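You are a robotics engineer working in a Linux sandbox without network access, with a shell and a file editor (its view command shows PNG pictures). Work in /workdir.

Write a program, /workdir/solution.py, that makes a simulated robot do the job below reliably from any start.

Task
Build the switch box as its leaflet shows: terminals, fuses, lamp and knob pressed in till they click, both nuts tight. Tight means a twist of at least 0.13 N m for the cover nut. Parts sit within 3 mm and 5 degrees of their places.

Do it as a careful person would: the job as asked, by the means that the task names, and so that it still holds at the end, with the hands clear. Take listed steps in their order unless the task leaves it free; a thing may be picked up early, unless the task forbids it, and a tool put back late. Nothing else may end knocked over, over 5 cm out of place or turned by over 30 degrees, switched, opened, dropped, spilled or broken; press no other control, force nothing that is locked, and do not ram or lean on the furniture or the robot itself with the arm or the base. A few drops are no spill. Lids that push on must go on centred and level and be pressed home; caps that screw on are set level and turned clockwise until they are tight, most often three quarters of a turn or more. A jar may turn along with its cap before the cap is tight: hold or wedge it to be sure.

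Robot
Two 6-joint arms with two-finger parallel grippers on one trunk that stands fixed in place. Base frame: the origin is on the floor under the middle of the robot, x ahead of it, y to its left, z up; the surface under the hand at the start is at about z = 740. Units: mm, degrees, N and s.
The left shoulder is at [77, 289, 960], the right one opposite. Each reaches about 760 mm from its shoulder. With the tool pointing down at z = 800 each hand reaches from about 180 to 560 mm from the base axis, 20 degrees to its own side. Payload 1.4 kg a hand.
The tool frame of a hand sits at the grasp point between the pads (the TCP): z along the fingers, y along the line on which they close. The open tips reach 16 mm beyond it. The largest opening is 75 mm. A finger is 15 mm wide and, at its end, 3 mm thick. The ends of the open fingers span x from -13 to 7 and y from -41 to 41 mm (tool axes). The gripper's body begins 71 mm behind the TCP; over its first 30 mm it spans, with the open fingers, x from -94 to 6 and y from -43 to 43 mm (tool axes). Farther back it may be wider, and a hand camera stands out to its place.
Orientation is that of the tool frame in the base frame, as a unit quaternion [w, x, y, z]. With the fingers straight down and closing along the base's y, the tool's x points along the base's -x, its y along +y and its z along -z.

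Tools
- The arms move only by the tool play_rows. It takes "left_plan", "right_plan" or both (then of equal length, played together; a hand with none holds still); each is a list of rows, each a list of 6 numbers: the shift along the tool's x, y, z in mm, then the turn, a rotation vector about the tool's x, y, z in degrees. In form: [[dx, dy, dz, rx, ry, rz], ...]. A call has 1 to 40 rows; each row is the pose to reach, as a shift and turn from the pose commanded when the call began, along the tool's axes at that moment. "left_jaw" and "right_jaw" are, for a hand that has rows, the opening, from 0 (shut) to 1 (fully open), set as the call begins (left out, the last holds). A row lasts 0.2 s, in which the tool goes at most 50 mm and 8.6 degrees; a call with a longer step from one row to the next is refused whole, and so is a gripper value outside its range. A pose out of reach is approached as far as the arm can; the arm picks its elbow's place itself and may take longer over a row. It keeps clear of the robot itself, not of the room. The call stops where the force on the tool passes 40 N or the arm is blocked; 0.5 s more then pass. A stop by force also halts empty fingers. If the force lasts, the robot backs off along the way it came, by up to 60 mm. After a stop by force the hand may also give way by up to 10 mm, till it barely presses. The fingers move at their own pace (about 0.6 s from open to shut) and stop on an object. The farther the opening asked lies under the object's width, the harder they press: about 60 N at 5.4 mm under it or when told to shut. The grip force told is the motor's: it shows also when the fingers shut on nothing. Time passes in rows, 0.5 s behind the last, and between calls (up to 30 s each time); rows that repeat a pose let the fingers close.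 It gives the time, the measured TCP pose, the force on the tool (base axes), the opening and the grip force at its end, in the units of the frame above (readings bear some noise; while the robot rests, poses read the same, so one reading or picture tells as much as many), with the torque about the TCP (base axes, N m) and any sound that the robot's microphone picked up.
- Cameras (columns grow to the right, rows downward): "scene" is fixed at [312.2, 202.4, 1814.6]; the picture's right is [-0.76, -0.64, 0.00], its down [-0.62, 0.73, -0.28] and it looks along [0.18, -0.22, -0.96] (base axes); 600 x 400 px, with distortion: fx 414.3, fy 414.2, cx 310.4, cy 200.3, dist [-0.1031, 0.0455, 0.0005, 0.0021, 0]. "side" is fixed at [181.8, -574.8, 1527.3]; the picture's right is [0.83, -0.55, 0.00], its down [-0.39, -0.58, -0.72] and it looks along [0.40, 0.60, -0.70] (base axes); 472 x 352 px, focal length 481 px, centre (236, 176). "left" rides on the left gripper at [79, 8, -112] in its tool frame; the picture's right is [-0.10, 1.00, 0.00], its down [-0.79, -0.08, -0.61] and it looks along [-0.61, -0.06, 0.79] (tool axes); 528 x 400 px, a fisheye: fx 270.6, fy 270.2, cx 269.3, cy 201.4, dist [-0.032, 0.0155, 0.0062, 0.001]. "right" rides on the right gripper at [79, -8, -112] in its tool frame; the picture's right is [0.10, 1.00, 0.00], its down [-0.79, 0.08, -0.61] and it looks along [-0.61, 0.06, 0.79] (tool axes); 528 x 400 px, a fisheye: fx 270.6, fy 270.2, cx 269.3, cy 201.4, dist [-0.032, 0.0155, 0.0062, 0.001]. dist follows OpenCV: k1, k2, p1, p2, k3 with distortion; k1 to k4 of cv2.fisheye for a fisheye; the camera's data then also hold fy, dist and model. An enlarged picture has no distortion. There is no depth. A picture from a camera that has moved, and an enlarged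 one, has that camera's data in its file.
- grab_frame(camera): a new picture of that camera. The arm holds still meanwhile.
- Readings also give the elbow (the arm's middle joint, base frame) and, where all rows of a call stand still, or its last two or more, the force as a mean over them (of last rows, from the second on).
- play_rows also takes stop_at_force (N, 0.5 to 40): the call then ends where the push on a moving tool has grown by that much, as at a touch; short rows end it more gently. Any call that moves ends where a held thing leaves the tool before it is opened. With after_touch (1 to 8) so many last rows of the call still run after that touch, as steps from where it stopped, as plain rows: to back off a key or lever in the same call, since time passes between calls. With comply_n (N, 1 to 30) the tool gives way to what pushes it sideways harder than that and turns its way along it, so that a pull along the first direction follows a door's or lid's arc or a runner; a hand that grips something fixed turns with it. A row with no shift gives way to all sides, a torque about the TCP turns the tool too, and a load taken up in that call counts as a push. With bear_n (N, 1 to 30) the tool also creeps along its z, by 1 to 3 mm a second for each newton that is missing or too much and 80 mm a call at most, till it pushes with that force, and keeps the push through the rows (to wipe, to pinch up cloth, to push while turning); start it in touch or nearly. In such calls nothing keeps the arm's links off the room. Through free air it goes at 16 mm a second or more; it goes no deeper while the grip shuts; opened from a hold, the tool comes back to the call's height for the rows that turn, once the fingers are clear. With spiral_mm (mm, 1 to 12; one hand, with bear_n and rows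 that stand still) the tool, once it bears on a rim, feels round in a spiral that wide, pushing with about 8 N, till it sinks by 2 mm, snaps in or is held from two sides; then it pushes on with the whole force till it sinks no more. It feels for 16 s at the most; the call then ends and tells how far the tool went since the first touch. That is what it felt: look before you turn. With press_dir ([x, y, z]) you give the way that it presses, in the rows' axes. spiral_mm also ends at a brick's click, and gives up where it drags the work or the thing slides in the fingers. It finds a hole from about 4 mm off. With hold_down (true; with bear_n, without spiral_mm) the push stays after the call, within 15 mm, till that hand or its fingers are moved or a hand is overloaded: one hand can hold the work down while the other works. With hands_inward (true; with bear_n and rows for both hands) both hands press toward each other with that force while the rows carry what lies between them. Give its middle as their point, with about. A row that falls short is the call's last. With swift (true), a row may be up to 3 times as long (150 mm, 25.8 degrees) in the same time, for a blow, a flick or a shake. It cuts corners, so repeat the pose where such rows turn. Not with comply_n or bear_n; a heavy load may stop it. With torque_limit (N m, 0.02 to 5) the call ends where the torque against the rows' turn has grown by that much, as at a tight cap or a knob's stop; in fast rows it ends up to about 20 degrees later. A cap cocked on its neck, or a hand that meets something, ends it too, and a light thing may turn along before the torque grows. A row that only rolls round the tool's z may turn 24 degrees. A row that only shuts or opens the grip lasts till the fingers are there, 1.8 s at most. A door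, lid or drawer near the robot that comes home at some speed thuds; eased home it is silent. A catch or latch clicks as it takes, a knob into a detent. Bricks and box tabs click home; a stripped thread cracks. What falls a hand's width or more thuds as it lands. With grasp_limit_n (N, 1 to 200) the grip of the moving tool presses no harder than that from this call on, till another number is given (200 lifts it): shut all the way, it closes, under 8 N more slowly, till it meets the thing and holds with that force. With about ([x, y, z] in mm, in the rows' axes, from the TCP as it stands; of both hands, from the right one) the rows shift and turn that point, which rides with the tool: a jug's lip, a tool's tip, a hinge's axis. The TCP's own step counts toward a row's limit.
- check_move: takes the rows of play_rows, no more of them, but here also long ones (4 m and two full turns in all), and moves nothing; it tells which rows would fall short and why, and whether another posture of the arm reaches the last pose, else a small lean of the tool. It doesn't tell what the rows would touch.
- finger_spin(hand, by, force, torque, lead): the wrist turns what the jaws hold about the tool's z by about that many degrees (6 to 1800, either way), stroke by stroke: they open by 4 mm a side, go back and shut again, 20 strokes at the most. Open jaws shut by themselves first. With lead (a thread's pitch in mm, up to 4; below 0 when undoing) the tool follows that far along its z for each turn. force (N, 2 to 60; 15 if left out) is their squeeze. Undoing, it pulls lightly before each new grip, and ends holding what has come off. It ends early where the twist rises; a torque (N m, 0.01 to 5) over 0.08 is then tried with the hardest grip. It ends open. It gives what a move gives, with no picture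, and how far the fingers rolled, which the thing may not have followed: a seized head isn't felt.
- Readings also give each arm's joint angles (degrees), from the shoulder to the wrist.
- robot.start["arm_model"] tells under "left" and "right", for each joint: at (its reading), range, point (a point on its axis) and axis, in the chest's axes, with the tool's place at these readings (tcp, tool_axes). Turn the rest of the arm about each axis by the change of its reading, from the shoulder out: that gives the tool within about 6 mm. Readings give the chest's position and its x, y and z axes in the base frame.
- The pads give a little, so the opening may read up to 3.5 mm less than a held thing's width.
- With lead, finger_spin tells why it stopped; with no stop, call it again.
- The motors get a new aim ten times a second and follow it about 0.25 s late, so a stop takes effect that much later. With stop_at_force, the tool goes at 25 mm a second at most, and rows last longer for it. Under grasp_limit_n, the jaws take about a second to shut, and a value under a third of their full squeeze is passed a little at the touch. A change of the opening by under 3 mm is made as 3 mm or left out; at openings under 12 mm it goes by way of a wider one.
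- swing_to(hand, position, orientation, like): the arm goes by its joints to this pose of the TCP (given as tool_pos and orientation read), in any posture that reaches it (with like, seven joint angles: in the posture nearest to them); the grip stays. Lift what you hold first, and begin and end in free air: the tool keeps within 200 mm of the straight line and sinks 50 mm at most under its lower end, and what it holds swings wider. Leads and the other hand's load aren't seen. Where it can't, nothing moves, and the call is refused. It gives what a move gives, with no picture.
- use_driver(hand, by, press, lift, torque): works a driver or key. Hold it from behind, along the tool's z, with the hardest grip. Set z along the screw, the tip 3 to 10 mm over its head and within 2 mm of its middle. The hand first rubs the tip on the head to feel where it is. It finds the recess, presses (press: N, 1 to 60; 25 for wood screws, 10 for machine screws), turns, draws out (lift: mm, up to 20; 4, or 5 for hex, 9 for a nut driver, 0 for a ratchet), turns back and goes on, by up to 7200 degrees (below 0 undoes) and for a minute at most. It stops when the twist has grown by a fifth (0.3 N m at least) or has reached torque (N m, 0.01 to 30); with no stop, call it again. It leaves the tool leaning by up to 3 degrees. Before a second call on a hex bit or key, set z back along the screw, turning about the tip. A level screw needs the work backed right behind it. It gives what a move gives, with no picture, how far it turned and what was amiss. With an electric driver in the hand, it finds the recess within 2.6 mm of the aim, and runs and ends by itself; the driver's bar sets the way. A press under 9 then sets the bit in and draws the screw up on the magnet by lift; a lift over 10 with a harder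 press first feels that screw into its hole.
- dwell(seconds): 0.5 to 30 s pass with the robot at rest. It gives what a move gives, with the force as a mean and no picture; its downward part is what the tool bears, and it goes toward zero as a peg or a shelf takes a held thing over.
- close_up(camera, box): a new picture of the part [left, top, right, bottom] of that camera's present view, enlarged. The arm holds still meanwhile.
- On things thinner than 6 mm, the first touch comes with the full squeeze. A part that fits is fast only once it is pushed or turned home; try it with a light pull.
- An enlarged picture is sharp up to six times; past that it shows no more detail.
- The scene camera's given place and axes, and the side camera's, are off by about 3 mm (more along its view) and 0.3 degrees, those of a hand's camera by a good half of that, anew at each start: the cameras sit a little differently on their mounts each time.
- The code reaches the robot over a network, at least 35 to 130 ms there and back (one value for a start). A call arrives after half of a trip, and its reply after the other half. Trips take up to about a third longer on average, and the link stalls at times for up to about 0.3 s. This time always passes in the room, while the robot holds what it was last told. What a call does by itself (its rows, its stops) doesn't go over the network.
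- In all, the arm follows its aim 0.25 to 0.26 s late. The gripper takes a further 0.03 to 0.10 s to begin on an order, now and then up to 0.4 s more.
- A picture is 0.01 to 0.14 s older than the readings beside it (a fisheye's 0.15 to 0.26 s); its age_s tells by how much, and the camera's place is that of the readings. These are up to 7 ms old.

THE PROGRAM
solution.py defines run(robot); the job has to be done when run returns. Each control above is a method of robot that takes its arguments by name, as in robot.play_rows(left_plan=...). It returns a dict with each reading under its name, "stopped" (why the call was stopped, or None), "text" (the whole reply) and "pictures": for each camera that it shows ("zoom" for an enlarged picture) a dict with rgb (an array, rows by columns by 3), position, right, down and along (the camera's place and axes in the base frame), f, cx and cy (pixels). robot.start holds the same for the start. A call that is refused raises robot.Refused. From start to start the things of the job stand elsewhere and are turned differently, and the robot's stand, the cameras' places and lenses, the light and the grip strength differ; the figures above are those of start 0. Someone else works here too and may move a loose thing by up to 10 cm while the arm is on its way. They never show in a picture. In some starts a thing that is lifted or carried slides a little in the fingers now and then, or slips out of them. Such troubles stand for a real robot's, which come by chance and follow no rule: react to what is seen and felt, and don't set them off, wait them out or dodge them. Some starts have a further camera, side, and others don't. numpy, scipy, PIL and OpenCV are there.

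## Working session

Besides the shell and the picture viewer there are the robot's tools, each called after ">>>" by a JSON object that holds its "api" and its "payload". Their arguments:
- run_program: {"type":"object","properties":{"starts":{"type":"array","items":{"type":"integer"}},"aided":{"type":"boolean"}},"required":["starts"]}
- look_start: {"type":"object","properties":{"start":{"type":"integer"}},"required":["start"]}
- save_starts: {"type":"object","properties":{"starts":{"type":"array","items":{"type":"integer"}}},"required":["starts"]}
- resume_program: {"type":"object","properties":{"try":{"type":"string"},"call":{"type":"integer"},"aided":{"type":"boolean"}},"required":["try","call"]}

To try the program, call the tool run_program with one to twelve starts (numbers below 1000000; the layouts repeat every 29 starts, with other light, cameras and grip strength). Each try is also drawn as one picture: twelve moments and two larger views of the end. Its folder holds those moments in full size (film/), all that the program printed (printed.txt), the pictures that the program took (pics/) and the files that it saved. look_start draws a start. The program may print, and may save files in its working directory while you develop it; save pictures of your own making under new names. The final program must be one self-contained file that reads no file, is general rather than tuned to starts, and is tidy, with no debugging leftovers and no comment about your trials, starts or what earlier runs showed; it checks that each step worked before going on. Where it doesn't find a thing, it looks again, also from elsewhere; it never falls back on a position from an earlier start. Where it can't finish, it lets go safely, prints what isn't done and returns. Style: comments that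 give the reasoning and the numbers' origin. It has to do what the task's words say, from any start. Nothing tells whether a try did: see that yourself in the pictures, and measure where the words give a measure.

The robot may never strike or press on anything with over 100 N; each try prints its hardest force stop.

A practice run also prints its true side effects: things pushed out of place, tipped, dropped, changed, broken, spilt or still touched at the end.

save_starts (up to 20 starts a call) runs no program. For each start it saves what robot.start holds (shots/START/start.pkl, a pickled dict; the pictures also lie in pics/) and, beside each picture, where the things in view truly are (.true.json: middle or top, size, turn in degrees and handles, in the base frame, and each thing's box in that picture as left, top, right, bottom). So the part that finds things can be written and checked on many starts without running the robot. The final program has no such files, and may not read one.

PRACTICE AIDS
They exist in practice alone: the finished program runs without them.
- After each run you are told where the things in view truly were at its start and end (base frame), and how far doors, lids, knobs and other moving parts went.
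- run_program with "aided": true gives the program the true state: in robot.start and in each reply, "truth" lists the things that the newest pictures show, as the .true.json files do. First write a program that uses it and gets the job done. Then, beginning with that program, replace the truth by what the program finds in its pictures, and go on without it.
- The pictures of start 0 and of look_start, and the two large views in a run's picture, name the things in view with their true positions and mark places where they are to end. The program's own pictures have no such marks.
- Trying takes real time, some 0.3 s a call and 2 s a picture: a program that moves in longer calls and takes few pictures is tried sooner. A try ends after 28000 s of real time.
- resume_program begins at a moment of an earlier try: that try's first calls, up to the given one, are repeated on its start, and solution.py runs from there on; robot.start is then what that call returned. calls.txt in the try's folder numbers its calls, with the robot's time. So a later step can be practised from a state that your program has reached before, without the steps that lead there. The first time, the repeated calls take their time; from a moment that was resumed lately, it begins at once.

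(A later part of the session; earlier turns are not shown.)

```bash
cd /workdir && cat lib/things.py
```

```text
from arm import *

# ----------------------------------------------------------------------------------------------------
# The parts and the bench
# ----------------------------------------------------------------------------------------------------

UPRIGHT, ON_SIDE, ON_END, UPSIDE_DOWN, ON_COLLAR = (turn(v) for v in (0 * X, 90 * X, 90 * Y, 180 * X, 53 * X))
BOARD_TOP = 752.0       # the table's height, as the task gives it, and the board's thickness


class Kind:
    """A kind of part: its shape, the ways it lies, those it may be laid down in, and how it can be gripped.

    A grip is the line on which the fingers close, the point between them and the part's width there. The first
    `seating` grips leave the fingers room at the part's seat."""

    def __init__(self, name, shape, lies, rests, grips, seating, likeness, weight=0.0):
        self.name, self.shape, self.weight = name, shape, weight
        self.lies, self.rests = ([shift(-Z * apply(T, shape.corners)[:, 2].min()) @ T for T in ways]
                                 for ways in (lies, rests))
        self.twins = np.array([turn(Z * 360 * k / likeness) for k in range(likeness)])     # turns that don't show
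        self.round = likeness > 2
        self.radius = norm(shape.corners).max()
        self.foot, self.crown = shape.low[2] * Z, np.r_[grips[0][1][:2], shape.high[2]]
        grasps = []
        for (k, (line, point, width)), lean, depth in itertools.product(enumerate(grips), range(0, 360, 5), (1.5, 4, 7, 10)):
            for closing in (line, -line) if line[2] or likeness == 1 else (line,):
                along = rot(line * lean) @ (X if line[2] else -Z)
                G = frame(np.c_[np.cross(closing, along), closing, along], point + (depth - TIP) * along)
                if shape.distance(apply(G, SKIN + SKIN_OPENING * width)).min() > 0:
                    grasps.append((G, width, depth, k < seating))
        self.grasps, self.widths, self.depths, self.seats_by = (np.array(v) for v in zip(*grasps))

    def up(self, T):
        """The direction of the part at T that would be straight up in the lie that it is nearest to."""
        ups = np.vstack([(T @ self.twins)[:, :3, :3] @ lie[2, :3] for lie in (UPRIGHT, *self.lies)])
        return ups[ups[:, 2].argmax()]

    def nearest_twin(self, T, like):
        """The pose that looks the same as T and is turned least from `like`."""
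        if self.round:
            side = inv(T) @ like
            return T @ turn(Z * np.degrees(np.arctan2(side[1, 0] - side[0, 1], side[0, 0] + side[1, 1])))
        return min(T @ self.twins, key=lambda twin: norm(rvec(inv(like) @ twin)))


EVERY_WAY = (ON_SIDE, UPRIGHT, UPSIDE_DOWN, ON_END)
TERMINAL = Kind('terminal', terminal_shape(), EVERY_WAY, (UPRIGHT, ON_SIDE),
                [(X, 3 * Z, 40), (X, 8 * Z, 40), (Y, 4 * Z, 14), (Z, 3 * Z, 22)], 2, 2)
FUSE = Kind('fuse', fuse_shape(), (ON_SIDE, UPSIDE_DOWN, ON_END), (ON_SIDE, ON_END),
            [(X, 5 * Z, 42), (Y, 6 * Z, 18), (Z, 5 * Z, 18)], 2, 2)
GROMMET = Kind('grommet', grommet_shape(), (UPRIGHT, ON_SIDE, UPSIDE_DOWN, ON_END), (UPRIGHT, ON_SIDE),
               [(Y, 4 * Z, 13), (X, 0 * Z, 28), (Z, 0 * Z, 25)], 1, 2)
NUT = Kind('nut', nut_shape(), (UPRIGHT, UPSIDE_DOWN, ON_SIDE, ON_COLLAR), (UPRIGHT, UPSIDE_DOWN, ON_SIDE),
           [(X, 2.5 * Z, 21.4)], 1, 24)
KNOB = Kind('knob', knob_shape(), (UPRIGHT, UPSIDE_DOWN, ON_SIDE), (UPRIGHT, UPSIDE_DOWN, ON_SIDE),
            [(X, 0 * Z, 27.4)], 1, 24)
LAMP = Kind('lamp', lamp_shape(), (UPRIGHT, ON_SIDE), (UPRIGHT,), [(X, 10 * Z, 17.5)], 1, 24)
COVER = Kind('cover', cover_shape(), (UPRIGHT,), (), [(Y, np.array([10, 0, 15.0]), 60)], 1, 1, 2.1)


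class Part:
    """A part and its pose (None while that is unknown). It is `seated` once it has entered its seat."""

    def __init__(self, name, kind, tone, T=None):
        self.name, self.kind, self.tone, self.T = name, kind, tone, T
        self.seated = self.done = False
        self.misses = self.shoves = 0       # how often the fingers have missed it since they last moved it, and shoved it


class Seat:
    """Where a part belongs, in the box's frame, and how it gets there.

    It is lined up `gap` mm over its first touch, which is `entry` mm over the seat, to `within` (see Arm.settle);
    if it has play only one way, it is `tight` across that. It then slides freely down to `loose` mm over the seat,
    and is made fast by a 'click', by its 'thread' or by a light 'push'."""

    def __init__(self, p, fastening, entry, loose, tight=None, within=(0.6, 2.5, 1.2, 1.2), gap=4.0):
        self.T, self.fastening, self.entry, self.loose = shift(p), fastening, entry, loose
        self.tight, self.within, self.gap = tight, within, gap


class Bench:
    """Where everything is. The box stands loose on the board, and is in `doubt` by some mm after a touch."""

    def __init__(self, parts, board=None, box=None):
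        self.parts, self.board, self.box, self.doubt = parts, board, box, 0.3
        self.ghosts = []        # kinds and places of parts that were not there when a hand came for them
        self.cover = next(part for part in parts if part.kind is COVER)

    def at(self, x, y, z):
        return self.board @ shift((x, y, z))

    def landmark(self):
        """The shape that tells best where the box is, and its pose."""
        return (COVER.shape, self.cover.T) if self.cover.seated else (BOX, self.box)

    def move_box(self, old, new):
        """Moves the box, with all that is in it, on the level as a landmark has moved."""
        change = shift((new - old)[:3, 3] * [1, 1, 0]) @ turn(Z * rvec(new @ inv(old))[2], old[:3, 3])
        self.box, self.doubt = change @ self.box, 0.3
        for part in self.parts:
            if part.seated:
                part.T = change @ part.T

    def vacant(self, spot):
        return all(norm(spot - part.T[:3, 3]) > 9 for part in self.parts if part.T is not None)

    def solids(self, but=None):
        """The things that must not be touched and those that had better not be, as shapes with their poses."""
        fixed, loose = [(BOX, self.box), (FIXTURES, self.board)], [(SURROUNDINGS, self.board)]
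        for part in self.parts:
            if part is not but and part.T is not None:
                (fixed if part.seated or part.kind is COVER else loose).append((part.kind.shape, part.T))
        return fixed, loose

    def floor(self, points, but=None):
        """The height of the fixed things under each point."""
        fixed = [(GROUND, self.board)] + self.solids(but)[0]
        return np.max([shape.top(apply(inv(T), points)) + T[2, 3] for shape, T in fixed], axis=0)

    def clearance(self, points, but=None, doubt=0.0):
        """How far points, each in `doubt` by so many mm, keep from the ground, fixed things and loose ones."""
        doubt = doubt + np.zeros(len(points))
        gaps = []
        for group in ([(GROUND, self.board)], *self.solids(but)):
            gap = 25.0
            for shape, T in group:
                local = (points - T[:3, 3]) @ T[:3, :3]
                near = ((local > shape.low - gap) & (local < shape.high + gap)).all(axis=1)
                if near.any():
                    gap = min(gap, (shape.distance(local[near]) - doubt[near]).min())
            gaps.append(gap)
        return gaps

    def gripper_clearance(self, T, openings, but=None):
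        """The same for the gripper at T. A degree's error in its lean puts its far ends in doubt."""
        points = np.vstack([apply(T, SKIN + SKIN_OPENING * opening) for opening in openings])
        low = points[:, 2] < self.box[2, 3] + 110
        return self.clearance(points[low], but, np.tile(0.017 * norm(SKIN - TIP * Z), len(openings))[low])

    def free_spots(self, part, count=12):
        """Places on the board with room to lay a part down, well apart; roomy ones near the robot come first."""
        ring = np.array([(0, 0, 10), *[rot(Z * a) @ (r, 0, 10) for a in range(0, 360, 30) for r in (12, 25)]])
        grid = np.array(list(itertools.product(range(-130, 120, 20), range(-290, 291, 20), [0])))
        points = apply(self.board, (grid[:, None] + ring).reshape(-1, 3))
        room = np.full(len(points), 40.0)
        for shape, T in sum(self.solids(part), []):
            local = apply(inv(T), points)
            near = ((local > shape.low - 40) & (local < shape.high + 40)).all(axis=1)
            room[near] = np.minimum(room[near], shape.distance(local[near]))
        room = room.reshape(len(grid), -1).min(axis=1)
        worth, spots = np.where(room > 10, 100 + room - 0.15 * grid[:, 0], 0), []
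        while len(spots) < count and worth.max() > 0:
            spots.append(grid[worth.argmax()])
            worth[norm(grid - spots[-1]) < 65] = 0
        return [self.at(*spot) for spot in spots]

    def stands(self, kind):
        """The poses in which the board's fixtures hold this kind of part."""
        if kind is FUSE:
            return [self.at(x, y, NEST_TOP + 4) for x, y in NESTS]
        return [self.at(*LAMP_RING, 16)] if kind is LAMP else []

    def free_nests(self, part):
        nests = self.stands(FUSE) if part.kind is FUSE else []
        return [T for T in nests if self.clearance(apply(T, FUSE.shape.skin), part)[2] > 5]


# ----------------------------------------------------------------------------------------------------
# Planning: which hand takes a part how, and where it is laid down to be taken anew
# ----------------------------------------------------------------------------------------------------

LIFT = 55.0             # takes a part's foot from the box's floor over its rim
PICK_ROOM, RELEASE_ROOM = (14.0, 7.0), (14.0, 9.0, 5.0)     # how much wider than a part the fingers come, and leave
SHOVE_OPENING = 12.0    # no part passes between the fingers
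LAST_RESORT = 20.0      # a cost above that of any other chain of moves


class Move:
    """A part is taken at `start` and put at `end`.

    The tool is at `grasp` in the part's frame, and its fingers come `room` mm wider than the part."""

    def __init__(self, arm, part, index, start, end, room, last):
        self.arm, self.part, self.index, self.start, self.end = arm, part, index, start, end
        self.grasp, self.width, self.room, self.last = part.kind.grasps[index], part.kind.widths[index], room, last
        self.nested = part.kind is FUSE and end[2, 2] > 0.9 and not last


def shortfall(value, enough, least):
    """A cost that grows from 0 where a value is `enough` to 1 at its `least`, and bars anything below."""
    return np.where(value < least, np.inf, np.clip((enough - value) / (enough - least), 0, 1) ** 2)


class Place:
    """A place where a part may lie: the `poses` that look alike there, and the `costs` of holding it in them."""

    def __init__(self, poses, costs, rooms, toll):
        self.poses, self.costs, self.rooms, self.toll = poses, costs, rooms, toll
        self.checked = np.zeros(costs.shape[2], bool)       # the grasps whose collisions are in the costs


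class Planner:
    """Finds the cheapest chain of moves that takes a part to its seat.

    A move costs 1, and more with little room for the joints or the gripper. Reach is worked out for every
    place and grasp at once; collisions, which take longer, only for the places that a best chain uses."""

    def __init__(self, bench, arms, part):
        self.bench, self.arms, self.part, self.kind, self.lows = bench, arms, part, part.kind, {}

    def place(self, T, floor, rooms, toll=np.inf, rise=0.0):
        """A place with its costs by arm, pose and grasp, as if nothing but a level floor were in the way."""
        kind, poses = self.kind, T @ self.kind.twins
        tools = poses[:, None] @ kind.grasps
        key = (poses[:, 2] - [0, 0, 0, floor]).round(2).tobytes()
        if key not in self.lows:
            up = tools[..., 2, :3]
            self.lows[key] = (up @ SKIN_HULL.T).min(axis=-1) + tools[..., 2, 3] - floor - np.abs(up[..., 1]) * kind.widths / 2
        open_to = (self.lows[key] > 0) & (tools[..., 2, 2] < -0.35)
        costs = np.full((len(self.arms), *open_to.shape), np.inf, np.float32)
        for cost, arm in zip(costs, self.arms):
            room = arm.room(shift(Z * rise) @ tools[open_to])
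            cost[open_to] = 0.8 * shortfall(room, 9, 1.5) + 0.1 * (1 + tools[open_to][:, 2, 2])
        return Place(poses, costs, rooms, toll)

    def crowd_cost(self, place, pose, g):
        """The cost of the gripper's nearness to other things, with the best of the place's openings."""
        T, width, options = place.poses[pose] @ self.kind.grasps[g], self.kind.widths[g], []
        for k, room in enumerate(place.rooms):
            opening = min(width + room, FULL_OPENING)
            ground, fixed, loose = self.bench.gripper_clearance(T, [opening, width], self.part)
            # To graze a fixed thing is worse than three moves more, and to jostle a loose one is the last resort.
            options.append((0.3 * shortfall(ground, 3, 0.3) + 3 * shortfall(fixed, 5, -3) + 3 * (fixed < 0.3)
                            + 15 * shortfall(loose, 4, -15) + LAST_RESORT * (loose < -2) + 0.3 * k, room))
            if options[0][0] < 0.3:
                break
        return min(options)

    def add_crowding(self, place, wanted):
        """Adds the collisions' costs for each wanted grasp's most promising poses, and bars its others."""
        costs = place.costs
        for g in np.flatnonzero(wanted & ~place.checked & np.isfinite(costs).any(axis=(0, 1))):
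            best = np.full(len(self.arms), np.inf)
            for rank, pose in enumerate(np.argsort(costs[:, :, g].min(axis=0))):
                if rank < 30 and (costs[:, pose, g] < best - 0.03).any():
                    costs[:, pose, g] += self.crowd_cost(place, pose, g)[0]
                    best = np.minimum(best, costs[:, pose, g])
                else:
                    costs[:, pose, g] = np.inf
        place.checked |= wanted

    def stops(self):
        """The poses in which the part can be laid down on the way, each with a toll for how shaky it is."""
        yaws = [turn(Z * a) for a in range(0, 360, 30)]
        stops = [(T, 0.2) for T in self.bench.free_nests(self.part)]
        for spot, rest in itertools.product(self.bench.free_spots(self.part), self.kind.rests):
            level = abs(rest[2, 2]) > 0.9
            stops += [(spot @ yaw @ rest, 0.1 if rest[2, 3] < 15 else 0.6)
                      for yaw in (yaws if not level else yaws[:1] if self.kind.round else yaws[:6])]
        return stops

    def goal(self, seat):
        """The seat as a place. Upright fingers press best, and a nut needs long strokes."""
        kind, T = self.kind, self.bench.box @ seat.T
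        place = self.place(T, self.bench.box[2, 3], RELEASE_ROOM[-1:], rise=seat.entry)
        place.costs += np.where(kind.seats_by, 0.5 * (1 + kind.grasps[:, 2, 2]), np.inf)
        for cost, arm in zip(place.costs, self.arms) if seat.fastening == 'thread' else ():
            start, span = strokes(arm, T, kind.grasps)
            middles = shift(Z * seat.entry) @ T @ np.array([turn(Z * yaw) for yaw in start - span / 2]) @ kind.grasps
            cost += shortfall(span, 200, 60) + shortfall(arm.room(middles), 9, 1.5)
        return place

    def plan(self, seat, avoid):
        """The cost and the chain of moves to the seat, if any. Holds (arm, grasp) to `avoid` are those that have failed."""
        kind, top = self.kind, self.bench.box[2, 3]
        fees = np.tile(1 + 0.25 * shortfall(kind.depths, 9, 0), (len(self.arms), 1))
        for arm, g in avoid:
            fees[self.arms.index(arm)] += 0.6 * self.like(g) * (kind.widths == kind.widths[g])
        places = [self.place(self.part.T, top - BOARD, PICK_ROOM), self.goal(seat)]
        cost, chain = self.search(places, fees.ravel())
        if cost > 2.3:          # two moves cost at least that
            places += [self.place(T, top, PICK_ROOM[:1], toll) for T, toll in self.stops()]
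            cost, chain = self.search(places, fees.ravel())
        return cost, [self.move(places[a], hold, places[b], b == 1) for a, hold, b in chain]

    def like(self, g):
        """Which grasps come from about the same side as this one."""
        return norm(self.kind.grasps[:, :3, 2] - self.kind.grasps[g, :3, 2]) < 0.2

    def search(self, places, fees):
        """The cheapest chain whose collisions have all been looked into, and its cost."""
        table = np.array([place.costs.min(axis=1).ravel() for place in places])
        while True:
            cost, chain = self.cheapest(table, fees, np.array([place.toll for place in places]))
            used = [(p, hold % len(self.kind.grasps)) for a, hold, b in chain for p in (a, b)]
            if all(places[p].checked[g] for p, g in used):
                return cost, chain
            for p, g in used:
                if not places[p].checked[g]:
                    self.add_crowding(places[p], self.like(g))
                    table[p] = places[p].costs.min(axis=1).ravel()

    @staticmethod
    def cheapest(table, fees, tolls):
        """Links (place, hold, place) from place 0 to place 1, given each place's cost for each hold."""
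        holds, stages, best = table[0] + fees, [], (np.inf, [])
        for length in range(1, 6):
            ends = holds + table[1]
            if ends.min() < best[0]:
                chain, hold, place = [], ends.argmin(), 1
                for came_from, brought_by in reversed(stages):
                    chain.insert(0, (came_from[hold], hold, place))
                    place = came_from[hold]
                    hold = brought_by[place]
                best = ends.min(), [(0, hold, place)] + chain
            if best[0] < length + 1.1:
                break
            laid = table + holds.astype(np.float32)
            taken = table + (laid.min(axis=1) + tolls).astype(np.float32)[:, None]
            stages.append((taken.argmin(axis=0), laid.argmin(axis=1)))
            holds = taken.min(axis=0) + fees
        return best

    def move(self, source, hold, goal, last):
        side, g = divmod(hold, len(self.kind.grasps))
        start, end = (place.costs[side, :, g].argmin() for place in (source, goal))
        room = self.crowd_cost(source, start, g)[1]
        move = Move(self.arms[side], self.part, g, source.poses[start], goal.poses[end], room, last)
        move.costs = (source.costs[side, :, g].min(), goal.costs[side, :, g].min())
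        return move


def best_shove(bench, arms, part):
    """How to shove a part that is hard to get at into the open and toward the robot.

    Returns the arm and the tool's first and last pose, or None."""
    shape, middle = part.kind.shape, part.T[:3, 3]
    skin, fingers = apply(part.T, shape.skin), SKIN + SKIN_OPENING * SHOVE_OPENING
    least = np.minimum(bench.clearance(skin, part), 4) - 1.5
    bases, ways = np.array([BASE[arm.hand] for arm in arms]), []
    for way in (rot(Z * heading) @ X for heading in range(0, 360, 15)):
        for length in range(10, 91, 10):
            gaps = bench.clearance(skin + way * length, part)
            # The part has to slide on as it lies, and not tumble off the board.
            if (gaps < least).any() or gaps[0] > least[0] + 3:
                break
            nearer = norm(middle - bases).min() - norm(middle + way * length - bases).min()
            ways += [(min(nearer, 55) + min(gaps[1:]) + 0.1 * length, length, way)] if length >= 30 else []
    for _, length, way in sorted(ways, key=lambda option: -option[0])[:30]:
        options = []
        for arm, lean, yaw in itertools.product(arms, (15, 30, 38, 45), range(-90, 91, 30)):
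            out = np.degrees(np.arctan2(*(middle - BASE[arm.hand])[1::-1]))
            R = pointing((0, 0, 0), out, lean) @ turn(Z * yaw)
            low = apply(R, fingers)[:, 2].min()
            T = shift(np.r_[middle[:2], max(skin[:, 2].min() + 4, middle[2] - 4) - low] - apply(R, TIP * Z) * [1, 1, 0]) @ R
            for back in range(16, 61, 4) if arm.room(T) > 1.5 else ():
                start, end = shift(-way * back) @ T, shift(way * (length - back + 8)) @ T
                if shape.distance(apply(inv(part.T) @ start, fingers)).min() > 5:
                    gaps = np.min([bench.gripper_clearance(between(start, end, share), [SHOVE_OPENING], part)
                                   for share in np.linspace(0, 1, 5)], axis=0)
                    # Fingers that go abreast keep the part from turning aside.
                    options.append((shortfall(min(arm.room(start), arm.room(end)), 9, 1.5) + shortfall(min(gaps), 5, 0.5)
                                    + abs(R[:3, 1] @ way), arm, start, end))
                    break
        best = min(options, key=lambda option: option[0], default=[np.inf])
        if best[0] < np.inf:
            return best[1:]
    return None


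def strokes(arm, seat, grasps):
    """For each grasp of a nut on its stud, the longest clockwise stroke that the arm can follow: start, degrees."""
    yaws = np.arange(180, -180, -6)
    T = (seat @ np.array([turn(Z * yaw) for yaw in yaws]))[:, None] @ grasps
    follows = arm.room(T) > 4
    run, longest, last = np.zeros((3, len(grasps)))
    for k in range(2 * len(yaws)):
        run = (run + 1) * follows[k % len(yaws)]
        last, longest = np.where(run > longest, k, last), np.maximum(run, longest)
    return 180 - 6 * (last - longest + 1), 6 * (longest - 1)
```

```bash
cd /workdir && sed -n 1,290p lib/hands.py
```

```text
from finding import *

# ----------------------------------------------------------------------------------------------------
# What the hands do
# ----------------------------------------------------------------------------------------------------

PARKED = np.array([50, -15, 98, 80, 0, 0.0])     # the left arm's joints beside the board, out of the cameras' way
PADS = (TIP - 5) * Z                            # about where the pads hold a part
LIGHT_GRIP, HARDEST_GRIP = 15, 200              # limits in N; the fingers slip on a nut at about 0.006 N m for each N
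CLICK_FORCES = (8, 14, 20, 26, 31)              # N; for more, the aim would have to lead by more than the robot allows
PITCH, NUT_ROOM = 1.0, 9.0                      # an M6 thread; how much the fingers open to go back
TIGHTENING = 0.2                                # N m: half as much again as the task asks


class Mishap(Exception):
    """A step did not go as meant; the bench has to be looked at anew."""


class Hand:
    """An arm at the bench, and the part that it holds."""

    def __init__(self, arm, bench):
        self.arm, self.bench, self.parked = arm, bench, PARKED * [SIDE[arm.hand], 1, 1, 1, 1, 1]
        # The part, its pose in the tool's frame, its width, and the tool's pose when it took the part.
        self.part, self.grip, self.width, self.taken_at = None, None, 0, None

    # Going about

    def clearance(self, T, opening):
        gaps = self.bench.gripper_clearance(T, [opening], self.part)
        if self.part:
            gaps += self.bench.clearance(apply(T @ self.grip, self.part.kind.shape.skin), self.part)
        return min(gaps)

    def travel(self, q, opening=None):
        """Goes to the joints q through free air, the shoulder raising the arm on the way as far as is needed."""
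        arm = self.arm
        if not arm.aim_known:
            arm.swing(arm.q)
        wide = max(arm.opening, opening or 0)
        enough = min(20, *(self.clearance(arm.tool(end), wide) - 1 for end in (arm.q, q)))
        for bump in (0, 3, 6, 10, 15, 22, 30):
            n = int(max((np.abs(q - arm.q) / [3.5, 3.5, 3.5, 5, 5, 6]).max(), bump / 1.5)) + 2
            share = (1 - np.cos(np.pi * np.arange(1, n + 1) / n)) / 2
            path = arm.q + np.outer(share, q - arm.q) - np.outer(np.sin(np.pi * share) ** 0.6 * bump, np.eye(6)[1])
            path[-1] = q
            if all(self.clearance(arm.tool(step), wide) > enough for step in path):
                break
        arm.follow(path, opening)

    def hover(self, T, opening=None):
        self.travel(self.arm.joints(self.arm.lifted(T, LIFT)), opening)

    def park(self):
        if np.abs(self.arm.q - self.parked).max() > 8:
            self.travel(self.parked)
        self.arm.aim_known = False      # when the robot stops the other arm, it resets this one's aim too

    # Looking

    def look(self, points, but=None, margin=0):
        """A picture of these points in which the hand's load and all things but one count as screens."""
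        view = self.arm.look(points, margin)
        view.screens += [(part.kind.shape, part.T, 1.0) for part in self.bench.parts
                         if part is not but and part is not self.part and part.T is not None
                         and view.inside(view.project(part.T[:3, 3]), -150 - 10 * part.kind.radius)]
        if self.part and self.part is not but:
            view.screens.append((self.part.kind.shape, self.arm.tool() @ self.grip, 2.5))
        return view

    def sight(self, spot):
        """Learns where the tool and the box truly are from what shows of the box round a spot."""
        arm = self.arm
        shape, T = self.bench.landmark()
        eye, points = arm.camera()[:3, 3], apply(T, shape.points)
        # A cover in the hand hides all but the box's near wall, so that has to show from end to end.
        for cone, doubt in ((48, 0), (60, 3)) if self.part is self.bench.cover else ((30, 0), (42, 3)):
            view = self.look(np.vstack([points[angle(points - eye, spot - eye) < cone], spot]), margin=50)
            view.screens = [screen for screen in view.screens if screen[0] is not shape]
            view.screens += [] if shape is BOX else [(BOX, self.bench.box, 0.5)]
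            seen = arm.learn(view, shape, T, play=self.bench.doubt + doubt)
            if seen is not None:
                self.bench.move_box(T, seen)
                trace('box', untwist(inv(self.bench.board) @ self.bench.box))
                return
        raise Mishap('the %s hand does not find the box' % arm.hand)

    def viewpoints(self, spot, distances):
        """The joints at which the camera sees a spot past the open fingers, from one of these distances."""
        arm, poses = self.arm, []
        for yaw, lean, far in itertools.product(range(-120, 121, 20), range(-10, 51, 10), distances):
            T = pointing((0, 0, 0), yaw, lean)
            T = shift(spot - apply(T @ arm.mount, unit((0, -0.3, 1)) * far)) @ T
            if joint_room(ik(arm.hand, T)) > 7 and T[2, 3] > BOARD_TOP + 115 and T[0, 3] < spot[0] + 40:
                poses.append(T)
        return np.reshape([arm.joints(T) for T in poses], (-1, 6))

    def calibrate(self):
        """Learns the arm's errors from its own fingers and from views of the box in very different postures."""
        arm, joints = self.arm, self.viewpoints(apply(self.bench.box, 30 * Z), (230, 280))
        apart, found = 1000 - np.abs(joints[:, 3:] - [40, 0, 0]).sum(axis=1), 0
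        for _ in range(9):
            q = joints[apart.argmax()]
            apart = np.minimum(apart, norm((joints - q) * [2, 2, 1, 1, 1.5, 0.5]))
            self.travel(q, FULL_OPENING)
            if not found:
                view = arm.look(apply(arm.tool(), [(0, y, z) for y in (-55, 55) for z in (-15, 20)]))
                view.screens = []
                arm.learn(view, gripper_shape(arm.opening), np.eye(4), on_hand=True)
            view = self.look(apply(self.bench.box, BOX.corners), margin=0 if found else 150)
            found += arm.learn(view, BOX, self.bench.box) is not None
            if found == 5:
                return True
        return found > 1

    def overhead(self, spot, distances):
        """The joints from which the camera sees a spot from as straight above as the arm can get."""
        return min(self.viewpoints(spot, distances), default=self.arm.q,
                   key=lambda q: angle(self.arm.camera(q)[:3, 3] - spot, Z) + 0.1 * abs(q[5]))

    def look_over(self, spot, radius):
        """A picture of all that is round a spot."""
        self.travel(self.overhead(spot, (300, 340)), FULL_OPENING)
        return self.look(spot + np.array([rot(Z * a) @ X * radius for a in range(0, 360, 45)]))

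    def refit(self, part, starts, deviations):
        """The fit to a new picture of a part that should lie near one of these poses, the first by preference."""
        shape, fits = part.kind.shape, []
        view = self.look(apply(starts[0], shape.corners), part, 30)
        view.screens += [(BOX, self.bench.box, 0.5), (FIXTURES, self.bench.board, 0.3)]
        scale = view.f / norm((view.T - starts[0])[:3, 3])
        for T in starts:
            spread = level_spread(T, *deviations)
            tries = [T] + search(view, shape, T, 2.5 * max(deviations[:2]) * scale, (-8, 0, 8), 3)
            fits += [Fit([view], shape, start, spread, prior=T) for start in tries]
            for fit in fits[-len(tries):]:
                fit.worth = fit.evidence(view, 1.6 * scale) * (1 if T is starts[0] else 0.85) - 0.15 * fit.strain
        fit = max(fits, key=lambda fit: fit.worth)
        trace('refit', part.name, fit.count, fit.found, fit.strain, fit.T[:3, 3], (fit.T - starts[0])[:3, 3], rvec(fit.T @ inv(starts[0])), np.array([f.worth for f in fits]), view=view, items=[(shape, fit.T)])
        return fit

    def holding(self):
        """Whether the fingers stand as they should on the part. The pads give by about 1 mm."""
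        return abs(self.arm.opening + 1 - self.width) < 3

    def check_grip(self):
        """Measures how the part sits in the fingers. The pads square it; it can shift only in their plane."""
        arm, shape = self.arm, self.part.kind.shape
        if not self.holding():
            raise Mishap('the %s is not in the fingers' % self.part.name)
        view = self.look(apply(arm.tool() @ self.grip, shape.corners), self.part, 40)
        view.screens.append((BOX, self.bench.box, 0.5))

        def best(swings, doubt, reach):
            spread = spread_in(inv(self.grip) @ shift(PADS), (3, 0.5, 3, 1, doubt, 1))
            priors = [arm.tool() @ turn(Y * swing, PADS) @ self.grip for swing in swings]
            fits = [Fit([view], shape, start, spread, prior=T) for T in priors for start in [T] + search(view, shape, T, reach, count=2)]
            return max(fits, key=lambda fit: fit.found - 0.005 * fit.strain)
        # An outline tells a swing badly from a shift, and the part has seldom swung.
        fit = best((0,), 1.5, 30)
        if fit.found < 0.65:
            # Among many poses a wrong one may fit passably, so a big slide has to fit much better.
            slid = best(range(-30, 31, 10), 6, 90)
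            fit = slid if slid.found > max(0.55, fit.found + 0.12) else fit
        trace('grip', self.part.name, arm.opening, fit.count, fit.found, fit.strain, untwist(shift(-PADS) @ inv(arm.tool()) @ fit.T @ inv(self.grip) @ shift(PADS)), view=view, items=[(shape, fit.T)])
        if fit.found < 0.35:
            raise Mishap('the %s does not sit in the fingers as it should' % self.part.name)
        self.grip = inv(arm.tool()) @ fit.T

    # Taking and leaving

    def reachable(self, T, opening, part, leeway):
        """Whether the tool can be at T to hold the part. Its clearance has a margin, which `leeway` takes back."""
        ground, fixed, _ = self.bench.gripper_clearance(T, [opening], part)
        return self.arm.room(T) > 0 and min(ground, fixed) > -leeway

    def approach(self, part, tool, opening):
        """Hovers over a tool pose and looks at the part again. Returns that pose put right, or None if it is far off."""
        kind, lies = part.kind, part.T
        self.hover(tool, opening)
        # From above, a small part looks much the same when it is turned over, end for end.
        flipped = [] if kind is COVER else [lies @ turn(180 * X)]
        fit = self.refit(part, [lies] + flipped, (4, 1.5, 0.7 if angle(kind.up(lies), Z) < 1 else 4, 6))
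        if fit.found < 0.42:
            self.bench.ghosts.append((kind, lies[:3, 3]))
            raise Mishap('the %s is not where it was' % part.name)
        part.T = kind.nearest_twin(fit.T, lies)
        change = untwist(inv(lies) @ part.T)
        return part.T @ inv(lies) @ tool if norm(change[:3]) < 9 and norm(change[3:]) < 12 else None

    def shove(self, part, start, end):
        """Pushes a part along with the fingertips."""
        T = self.approach(part, start, SHOVE_OPENING)
        if T is not None:
            aside = shift((T - start)[:3, 3] * [1, 1, 0])
            part.misses, part.shoves = 0, part.shoves + 1
            self.arm.go(aside @ start, 30)
            self.arm.go(aside @ end, 30)
            trace('shoved', self.arm.miss(aside @ end), self.arm.force)
            self.rise()

    def pick(self, part, move):
        """Takes a part. Returns False, with its pose put right, if it does not lie as the move needs it."""
        arm, kind = self.arm, part.kind
        opening = min(move.width + move.room, FULL_OPENING)
        T = self.approach(part, move.start @ move.grasp, opening)
        if T is None:
            return False
        part.misses += 1
        above = arm.lifted(T, apply(part.T, kind.shape.corners)[:, 2].max() - apply(T, TIP * Z)[2] + 7)
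        arm.go(above)
        arm.settle(above, TIP * Z, (min(1.5, move.room / 6), 4, 2, 2), 3)
        arm.go(T, 25)
        arm.settle(T, TIP * Z, (2, 2, 2.5, 2.5), 2)
        miss = arm.miss(T, TIP * Z)
        trace('at grasp', miss)
        if norm(miss[:3]) > 6:
            raise Mishap('the fingers meet something at the %s' % part.name)
        # The pads centre and square the part; what the tool misses in their plane stays.
        off = untwist(shift(-PADS) @ inv(arm.tool()) @ T @ shift(PADS)) * [1, 0, 1, 0, 1, 0]
        self.grip, self.width = shift(PADS) @ twist(off) @ shift(-PADS) @ inv(move.grasp), move.width
        arm.jaws(0, grasp_limit_n=HARDEST_GRIP)
        trace('shut', arm.opening, arm.squeeze)
        if not self.holding():
            arm.jaws(opening)
            raise Mishap('the fingers miss the %s' % part.name)
        self.part, self.taken_at, part.T, part.misses = part, T, None, 0
        arm.load = kind.weight, self.grip[:3, 3]
        self.rise()
        return True

    def rise(self):
        self.arm.go(self.arm.lifted(self.arm.tool(), LIFT), 50)

    def relax(self):
        self.arm.ramp(self.arm.slack_aim(), int(np.abs(self.arm.aim - self.arm.q).max() / 5) + 1)

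    def release(self):
        """Takes the strain off the arm, opens the fingers as far as there is room and draws them straight up."""
        arm, part = self.arm, self.part
        arm.load = 0, None
        self.relax()
        roomy = (room for room in RELEASE_ROOM if min(self.bench.gripper_clearance(arm.tool(), [self.width + room], part)) > 1)
        arm.jaws(self.width + next(roomy, RELEASE_ROOM[-1]), grasp_limit_n=HARDEST_GRIP)
        self.part = None
        self.rise()

    def placing(self, end, tilts):
        """The tool's pose for putting the part, as it is held now, at `end`, with the first tilt that leaves room."""
        corners = self.part.kind.shape.corners
        for leeway, tilt in itertools.product((1, 3.5), tilts):
            T = end @ inv(self.grip) @ turn(Y * tilt, self.grip[:3, 3])
            T = shift(Z * (apply(end, corners)[:, 2].min() - apply(T @ self.grip, corners)[:, 2].min())) @ T
            if self.reachable(T, self.width, self.part, leeway):
                return T
        raise Mishap('the %s has slid too far in the fingers' % self.part.name)

    def carry(self, end, tilts=(0,)):
        """Carries the part to above the pose `end` and checks how it is held. Returns the tool's pose at `end`."""
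        T = self.placing(end, tilts)
        for _ in range(2):
            self.hover(T)
            self.check_grip()
            before, T = T, self.placing(end, tilts)
            if norm(rvec(inv(before) @ T)) < 8:
                break
        return T

    def lay(self, move):
        """Lays the part down to take it anew. On the board it may land a little tilted, and then falls flat."""
        arm, part = self.arm, self.part
        T = self.carry(move.end, (0,) if move.nested else (0, 4, -4, 8, -8, 12, -12))
        foot = apply(inv(T), move.end[:3, 3] - Z * 10)
        if move.nested:
            arm.learn(self.look(apply(move.end, 2 * part.kind.shape.corners)), FIXTURES, self.bench.board, play=0.7)
        above = arm.raised(T, foot, 5) if not move.nested else shift(Z * 14) @ T
        arm.go(above)
        arm.settle(above, foot, (1.2, 3, 2, 2) if move.nested else (5, 3, 2, 5), 3)
        if move.nested:
            arm.go(shift(-Z * 2) @ T, 20)
        else:
            arm.play(arm.lowering(2.5 - arm.miss(T, foot)[2], foot))
        miss = arm.miss(T, foot)
        trace('laid', miss, arm.force)
        self.release()
        part.T = shift(-miss[:3] * [1, 1, 0]) @ move.end

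    def put_back(self):
        """Sets the part down where it was taken, however it sits in the fingers now."""
        points = apply(self.taken_at @ self.grip, self.part.kind.shape.skin)
```

```bash
cd /workdir && sed -n 290,520p lib/hands.py; cat lib/job.py
```

```text
        points = apply(self.taken_at @ self.grip, self.part.kind.shape.skin)
        T = shift(Z * max(0, (self.bench.floor(points, self.part) - points[:, 2]).max() - 1)) @ self.taken_at
        self.hover(T)
        self.arm.go(T, 30)
        self.release()

    def withdraw(self):
        """Leaves off whatever was going on, with the fingers empty, and parks."""
        arm = self.arm
        if self.part and (self.part.seated or arm.opening < 5):
            self.release()
        elif self.clearance(arm.tool(), arm.opening) < 20:
            self.relax()
            self.rise()
        if self.part:
            self.put_back()
        self.park()

    # Seating

    def land(self, seat, end, aside):
        """Lines the part up over `end` (box's frame), a little aside, and lowers it past the first touch.

        Returns the tool's pose when the part is home and the part's foot in the tool's frame, or None if the arm
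        would not stand where it should."""
        arm, bench = self.arm, self.bench

        def poised():
            foot = apply(self.grip, self.part.kind.foot)
            return arm.raised(bench.box @ shift(aside + Z * seat.entry) @ end @ inv(self.grip), foot, seat.gap), foot
        for _ in range(3):
            self.sight((bench.box @ end)[:3, 3])
            if norm(arm.miss(*poised())[:3]) < 6:
                break
            arm.go(poised()[0])
        self.check_grip()
        above, foot = poised()
        if norm(arm.miss(above, foot)[3:]) > 8 or arm.settle(above, foot, seat.within, 7) > 2.5:
            return None
        arm.play(arm.lowering(seat.gap + 7 - arm.miss(above, foot)[2], foot))
        bench.doubt = 2.0
        trace('landed', aside, arm.miss(bench.box @ end @ inv(self.grip), foot), arm.force, arm.q)
        return bench.box @ shift(aside) @ end @ inv(self.grip), foot

    def press(self, home, point, force, height=0.0):
        """Presses down toward a height over the pose `home`. Returns the height that a point of the tool gets to."""
        self.arm.ramp(self.arm.pressing(shift(Z * height) @ home, point, force), 3)
        trace('press', force, self.arm.miss(home, point), self.arm.force, self.arm.sounds)
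        return FLEX * force - self.arm.miss(home, point)[2]

    def enter(self, seat, end):
        """Gets the part started on its seat, trying a little to each side in turn, and slides it as far as it goes."""
        arm, landing = self.arm, None
        # A picture errs most along the line of sight.
        step = 1.5 * unit((end - end @ inv(self.grip) @ arm.mount)[:3, 3] * [1, 1, 0]) if seat.tight is None else 0.6 * seat.tight
        for aside in np.outer((0, -1, 1, 0, -2, 2, -3, 3), step):
            if not landing:
                self.carry(self.bench.box @ end)
            arm.sounds.clear()
            landing = self.land(seat, end, aside)
            if landing:
                home, foot = landing
                height = -arm.miss(home, foot)[2]
                # A chamfer may need a push to guide the part in.
                for force in (2, 7) if seat.fastening == 'click' else (2,):
                    if height > seat.entry - 1.8:
                        height = self.press(home, foot, force, seat.entry - 2)
                if height < seat.entry - 1.8 and norm(arm.miss(home, foot)[:2]) < 5:
                    if height > seat.loose + 3:
                        arm.go(shift(Z * seat.loose) @ home, 25)
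                        trace('slid', arm.miss(home, foot), arm.force)
                    return home, foot
                self.relax()
                arm.go(arm.raised(shift(Z * seat.entry) @ home, foot, seat.gap), 25)
            else:
                self.rise()
        raise Mishap('the %s does not go in' % self.part.name)

    def press_home(self, seat, home, point):
        """Presses a part home. Returns whether it is fast: has clicked, if it is to."""
        if seat.fastening != 'click':
            self.press(home, point, 5)
            return seat.fastening == 'push'
        try:
            for force in itertools.takewhile(lambda _: not self.clicked(), CLICK_FORCES):
                self.press(home, point, force)
        except Blocked:
            pass        # the robot ends the hardest push by itself, which may well have been enough
        return self.clicked()

    def clicked(self):
        return any('snap' in sound for sound in self.arm.sounds)

    def insert(self, seat, move):
        """Puts the part on its seat and leaves it there. Returns whether it is fast."""
        part, end = self.part, inv(self.bench.box) @ move.end
        if seat.fastening == 'thread':
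            end = seat.T @ turn(Z * np.mean(self.stroke_ends(seat, move)))
        home, foot = self.enter(seat, end)
        part.T, part.seated = self.bench.box @ end, True
        move.end = part.T
        fast = self.press_home(seat, home, foot)
        self.release()
        return fast

    def inspect(self, part, seat, move):
        """Looks how a seated part stands, from where the hand seated it or else from above. Returns its height."""
        q = self.arm.joints(self.arm.lifted(frame(move.end[:3, :3], part.T[:3, 3]) @ move.grasp, LIFT))
        for q in (q, self.overhead(part.T[:3, 3], (200, 240))):
            if np.abs(q - self.arm.q).max() > 12:
                self.travel(q)
            part.seated = part.kind is not COVER        # the cover is not to be checked against itself
            try:
                self.sight(part.T[:3, 3])
            except Mishap:
                continue
            finally:
                part.seated = True
            home = part.kind.nearest_twin(self.bench.box @ seat.T, part.T)
            # One picture can't tell a height from a shift toward the camera; but the seat leaves little room to shift.
            fit = self.refit(part, [shift(Z * share * seat.entry) @ home for share in (0, 0.5)], (0.3, 3, 0.7, 1.5))
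            off = untwist(inv(home) @ fit.T)
            trace('INSPECT', part.name, off, fit.found)
            if fit.found > 0.35 and norm(off[:2]) < 3:
                # The cover's holes have some play on the studs, about as much as a picture errs.
                part.T = home @ twist(off * [0.5, 0.5, 0, 0, 0, 0.5 * (not part.kind.round)])
                return off[2]
        part.seated = False
        raise Mishap('the %s is not on its seat' % part.name)

    def push(self, part, seat, move, height):
        """Presses a part home with the tips of the shut fingers. Returns whether it is fast."""
        arm = self.arm
        R = (move.end @ move.grasp)[:3, :3]
        point = np.array([0.5 - 6 * np.clip(10 * R[2, 0], -1, 1), 0, TIP])      # the tips' lower corner
        home = frame(R, apply(part.T, part.kind.crown) - R @ point)
        above = arm.raised(shift(Z * max(height, 0)) @ home, point, 5)
        arm.jaws(0)
        arm.go(above)
        arm.settle(above, point, (1.2, 3, 3, 5), 4)
        arm.play(arm.lowering(9 - arm.miss(above, point)[2], point))
        self.bench.doubt = 2.0
        fast = self.press_home(seat, home, point)
        self.relax()
        arm.go(arm.lifted(move.end @ move.grasp, LIFT), 50)
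        return fast

    # Screwing

    def stroke_ends(self, seat, move):
        """The nut's yaws between which the arm can follow it, held by the move's grasp, and keep clear."""
        T = self.bench.box @ seat.T
        start, span = (value[0] for value in strokes(self.arm, T, move.grasp[None]))
        ends = []
        for sense in (1, -1):
            yaws = start - span / 2 + sense * np.arange(0, min(span / 2 - 3, 81), 8)
            clear = itertools.takewhile(lambda yaw: self.reachable(T @ turn(Z * yaw) @ move.grasp, move.width + NUT_ROOM, move.part, 1.5), yaws)
            ends.append([yaws[0], *clear][-1])
        return ends

    def screw(self, nut, seat, move, height):
        """Turns a nut down that stands `height` mm over its seat, and tightens it. Returns whether it is tight.

        It is run down by a grip so light that the fingers slip on it before the box would turn along."""
        arm, bench = self.arm, self.bench
        first, last = self.stroke_ends(seat, move)
        foot, opening, bias = apply(inv(move.grasp), NUT.foot), move.width + NUT_ROOM, np.zeros(3)
        if first - last < 30:
            raise Mishap('there is no room to turn the nut')

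        def pose(yaw, offset=(0, 0, 0)):
            return shift(offset) @ bench.box @ shift(Z * (max(height, 0) + 0.5)) @ seat.T @ turn(Z * yaw) @ move.grasp

        def sweep(start, end, step, offset=np.zeros(3)):
            share = np.linspace(0, 1, int(abs(end - start) / step) + 3)[1:]
            share = share / 2 + (1 - np.cos(np.pi * share)) / 4
            return [arm.joints(pose(start + (end - start) * s, offset * s)) for s in share]
        height = min(height - 0.5, seat.loose)
        self.hover(pose(first), opening)
        self.sight(nut.T[:3, 3])
        arm.go(pose(first, Z * 14))
        arm.settle(pose(first, Z * 14), foot, (1.5, 4, 2, 5), 3)
        arm.go(pose(first), 25)
        for count in itertools.count(1):
            if norm(arm.miss(pose(first), foot)[:3]) > 3:
                arm.settle(pose(first), foot, (2, 2, 3, 8), 3)
            bench.doubt, reached = 2.0, last
            if height > 0:
                arm.load = -5, foot
                arm.follow([arm.q] * 4 + sweep(first, last, 12), 0, rests=2, swift=True, grasp_limit_n=LIGHT_GRIP)
                trace('stroke', count, height, arm.miss(pose(last), foot), arm.torque, arm.force, arm.opening, arm.squeeze)
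                # Fingers that slip round the nut also slide down it.
                height = min(height, 0 if height < 2 and arm.miss(pose(last), foot)[2] > 6 else np.inf)
            else:
                # A stop late in a stroke may have another cause; a tight nut stops the next one as it begins.
                reached = first - self.tighten(nut, move, first - last)
                if first - reached < 25:
                    self.release()
                    return True
                self.part = None
            held, arm.load = self.holding(), (0, None)
            height -= PITCH * (first - reached) / 360
            # The quick way back ends a little off, and always alike.
            arm.follow([arm.q] * 2 + sweep(reached, first, 16, bias), opening, swift=True)
            bias = np.clip(bias + 0.4 * arm.miss(pose(first), foot)[:3], -5, 5)
            trace('back', arm.miss(pose(first), foot), bias)
            if not held:
                raise Mishap('the fingers miss the nut')
            if height < -1:
                self.rise()
                return False
            if count % 5 == 0 or height <= 0:
                self.sight(nut.T[:3, 3])

    def tighten(self, nut, move, span):
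        """One slow stroke with the hardest grip, pressing so that the box stays. Returns how far it turns."""
        arm, foot = self.arm, apply(inv(move.grasp), NUT.foot)
        arm.jaws(0, grasp_limit_n=HARDEST_GRIP)
        self.part, self.grip, start = nut, inv(move.grasp), arm.tool()
        arm.load = -12, foot
        arm.follow([arm.q], rests=1)
        try:
            arm.follow([arm.joints(turn(-Z * degrees, apply(start, foot)) @ start) for degrees in np.arange(4, span, 4)],
                       torque_limit=TIGHTENING)
        except Blocked as stop:
            trace('tighten stop', stop, arm.torque, arm.force, arm.squeeze, arm.miss(start, foot), arm.sounds)
            if 'torque' not in str(stop) or not self.holding():
                raise
            return arm.miss(start)[5]
        trace('tighten free', arm.torque, arm.force, arm.squeeze, arm.miss(start, foot), arm.sounds)
        return span
from hands import *

# ----------------------------------------------------------------------------------------------------
# The job
# ----------------------------------------------------------------------------------------------------


def leaflet():
    """The parts with their seats, in the leaflet's order. The heights follow from the shapes."""
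    steps = [(Part(name + ' terminal', TERMINAL, tone), Seat((RAIL_X, y, 18.6), 'click', 8.2, 3, Y))
             for name, tone, y in zip(('green', 'blue', 'grey'), ('green', 'blue', 'pale'), SLOTS)]
    steps += [(Part('fuse carrier', FUSE, 'pale'), Seat((RAIL_X, y, 22.4), 'click', 9.3, 8.6)) for y in HOLDERS]
    steps += [(Part('cable grommet', GROMMET, 'dark'), Seat((NOTCH_X, y, 29.3), 'push', 21.3, 0, X, (0.45, 2.5, 1.2, 1.5), 7))
              for y in (NOTCH_Y, -NOTCH_Y)]
    steps += [(Part('cover panel', COVER, 'pale'), Seat((0, 0, COVER_TOP), 'push', 16, 0, within=(0.6, 2.5, 0.8, 0.35), gap=4.5))]
    steps += [(Part('cover nut', NUT, 'brass'), Seat((0, y, 52.0), 'thread', 13.5, 6.1, within=(0.6, 3, 1.2, 3), gap=4.5))
              for y in STUDS]
    steps += [(Part('fluted knob', KNOB, 'dark'), Seat((*SHAFT, 53.7), 'click', 9.3, 3, within=(0.6, 2.5, 1.2, 3))),
              (Part('pilot lamp', LAMP, 'red'), Seat((*LAMP_HOLE, 44.8), 'click', 15.8, 3, within=(0.6, 2.5, 1.2, 3)))]
    return steps


def patch(x0, x1, y0, y1):
    """A grid of points on the board's level."""
    return np.array(list(itertools.product(np.linspace(x0, x1, 30), np.linspace(y0, y1, 50), [BOARD_TOP])))


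class Job:
    def __init__(self, robot):
        self.robot, self.steps = robot, leaflet()
        self.bench = Bench([part for part, _ in self.steps])
        self.hands = {arm: Hand(arm, self.bench) for arm in (Arm(robot, side) for side in SIDE)}
        self.troubles = Mishap, Blocked, robot.Refused
        self.correction = np.eye(4)         # of the scene camera's place

    # Finding

    def overview(self):
        """An enlarged scene picture of the board and a margin round it."""
        (x, y), (dx, dy) = self.bench.board[:2, 3], BOARD_HALF + 75
        view = scene_view(self.robot, patch(x - dx, x + dx - 30, y - dy, y + dy), 5.5, 2.0)
        view.T = self.correction @ view.T
        return view

    def glances(self):
        """Views of the room in the arms' reach: from the scene camera, then from the hands."""
        for _ in range(2):
            yield scene_view(self.robot, patch(330, 720, -300, 330), 2.5, 1.0)
        for arm in self.hands:
            arm.swing(ik(arm.hand, pointing((400, 60 * SIDE[arm.hand], BOARD_TOP + 250), lean=10)))
            view = arm.look(patch(400, 640, -230, 270))
            arm.swing(self.hands[arm].parked)
            yield view

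    def find_board(self):
        """Finds the box and the board round it. The board's height corrects the scene camera's."""
        bench = self.bench
        for glance in self.glances():
            fit = locate(glance, BOX, shift((520, 20, BOARD_TOP)), 160)
            if fit.found > 0.45:
                bench.board = bench.box = fit.T
                view = self.overview()
                board = locate(view, GROUND, fit.T, 20, 8).T
                self.correction = shift(Z * (BOARD_TOP - board[2, 3]))
                bench.board, bench.box, view.T = self.correction @ board, self.correction @ board, self.correction @ view.T
                return view
        raise Mishap('the box is not to be seen')

    def missing(self):
        return [part for part in self.bench.parts if part.T is None]

    def find_missing(self, view, spot, ghosts=()):
        """Looks for the missing parts in a view; for the cover, round a spot, on its rest or on the board."""
        bench = self.bench
        if bench.cover.T is None:
            fit = max((locate(view, COVER.shape, frame(bench.board[:3, :3], (*spot[:2], BOARD_TOP + z + COVER_TOP - RIM)), 120)
                       for z in (NEST_TOP, 0)), key=lambda fit: fit.found)
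            bench.cover.T = fit.T if fit.found > 0.45 else None
        Finder(view, bench, [part for part in self.missing() if part is not bench.cover]).find(ghosts)
        trace('SURVEY missing', [p.name for p in self.missing()], view=view, items=[(p.kind.shape, p.T) for p in bench.parts if p.T is not None] + [(BOX, bench.box)])

    def survey(self, view=None):
        """Finds the box and all loose parts anew with the scene camera. Both arms have to be parked."""
        bench, view = self.bench, view or self.overview()
        shape, T = bench.landmark()
        fit = locate(view, shape, T, 120)
        trace('survey box', fit.found, untwist(inv(T) @ fit.T))
        if fit.found < 0.45:
            raise Mishap('the box is not to be seen')
        bench.move_box(T, fit.T)
        for part in bench.parts:
            part.T = part.T if part.seated else None
        self.find_missing(view, apply(bench.board, (*COVER_REST, 0)), bench.ghosts)

    def seek(self, last_seen=()):
        """Looks for what is still missing with the hands' cameras: where parts were last seen, then all over the board."""
        bench = self.bench
        grid = [(x, y, 0) for y in (-290, -100, 100, 290) for x in (-110, 70)]
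        for spot in [*filter(bench.vacant, last_seen), *apply(bench.board, grid)]:
            if self.missing():
                self.find_missing(self.use(list(self.hands)[int(spot[1] < 0)]).look_over(spot, 125), spot)

    # Working

    def use(self, arm):
        """The hand of an arm, once the other one is out of its way."""
        for other, hand in self.hands.items():
            if other is not arm:
                hand.park()
        return self.hands[arm]

    def plan(self, name, seat, failed):
        """The moves that bring a loose part of this name to a seat, the nearest one if it can be taken.

        Where none can be taken with room to spare, one is shoved into the open first."""
        bench, arms, plans = self.bench, list(self.hands), []
        parts = [part for part in bench.parts if part.name == name and not part.seated and part.T is not None]
        for part in sorted(parts, key=lambda part: norm((bench.box @ seat.T - part.T)[:3, 3])):
            plans.append(Planner(bench, arms, part).plan(seat, failed))
            trace('PLAN', name, plans[-1][0], [__import__('devtools').describe(move, bench.box) for move in plans[-1][1]])
            if plans[-1][0] < LAST_RESORT and part.misses < 2:
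                return plans[-1][1]
        for part in parts:
            shove = part.kind is not COVER and part.shoves < 3 and best_shove(bench, arms, part)
            if shove:
                trace('PLAN shove', name, shove[0].hand, shove[1][:3, 3], shove[2][:3, 3], shove[1][:3, 2], shove[1][:3, 1])
                self.use(shove[0]).shove(part, *shove[1:])
                raise Mishap('the %s had to be shoved into the open' % name)
        if not any(moves for _, moves in plans):
            raise Mishap('no %s is %s' % (name, 'in reach' if parts else 'to be seen'))
        return min(plans, key=lambda plan: plan[0])[1]

    def recover(self):
        """Clears the hands away and finds everything anew."""
        for hand in self.hands.values():
            hand.withdraw()
        last_seen = [part.T[:3, 3] for part in self.bench.parts if part.T is not None]
        self.survey()
        self.seek(last_seen)

    def install(self, name, seat):
        """Brings a part to a seat, makes it fast and sees that it is home. Goes on from wherever a mishap leaves it."""
        move, fast, failed, troubled = None, False, [], False
        self.bench.ghosts.clear()
        for _ in range(12):
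            try:
                if troubled:
                    self.recover()
                    troubled = False
                if not (move and move.part.seated):
                    for move in self.plan(name, seat, failed):
                        hand = self.use(move.arm)
                        if not hand.pick(move.part, move):
                            break
                        if not move.last:
                            hand.lay(move)
                    if not hand.part:
                        continue
                    fast = hand.insert(seat, move)
                if seat.fastening == 'thread':
                    # The grasp that has brought a nut may be a poor one for turning it.
                    move = [move, *Planner(self.bench, list(self.hands), move.part).plan(seat, failed)[1]][-1]
                    trace('PLAN turning', __import__('devtools').describe(move, self.bench.box))
                if self.finish(seat, move, fast):
                    return True
            except self.troubles as trouble:
                print('%s: %s' % (name, trouble))
                trace('TROUBLE', name, trouble)
                troubled = True
                failed += [(move.arm, move.index)] if move else []
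        return False

    def finish(self, seat, move, fast):
        """Works on a seated part till it is fast and a picture shows it home."""
        hand, part = self.use(move.arm), move.part
        for attempt in range(5):
            height = hand.inspect(part, seat, move)
            # A click may have gone unheard; a part that is home after two hard pushes more is taken as fast.
            part.done = height < (2 if fast else 0.7) and (fast or attempt > 1 and seat.fastening == 'click')
            if part.done:
                return True
            if seat.fastening == 'thread':
                fast = hand.screw(part, seat, move, height)
            else:
                fast |= hand.push(part, seat, move, height)
        return False

    def prepare(self):
        for arm, hand in self.hands.items():
            arm.swing(hand.parked)
        self.survey(self.find_board())
        for hand in self.hands.values():
            if not self.use(hand.arm).calibrate():
                raise Mishap('the %s hand does not find the box' % hand.arm.hand)
        self.seek()

    def do(self):
        self.prepare()
        for part, seat in self.steps:
            checkpoint(self, part.name)
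            if not self.install(part.name, seat):
                return


def run(robot):
    job = Job(robot)
    try:
        job.do()
    except job.troubles as trouble:
        print(trouble)
    for hand in job.hands.values():
        try:
            hand.withdraw()
        except job.troubles as trouble:
            print(trouble)
    undone = [part.name for part in job.bench.parts if not part.done]
    print('Not done: ' + ', '.join(undone) if undone else 'The switch box is built.')
```

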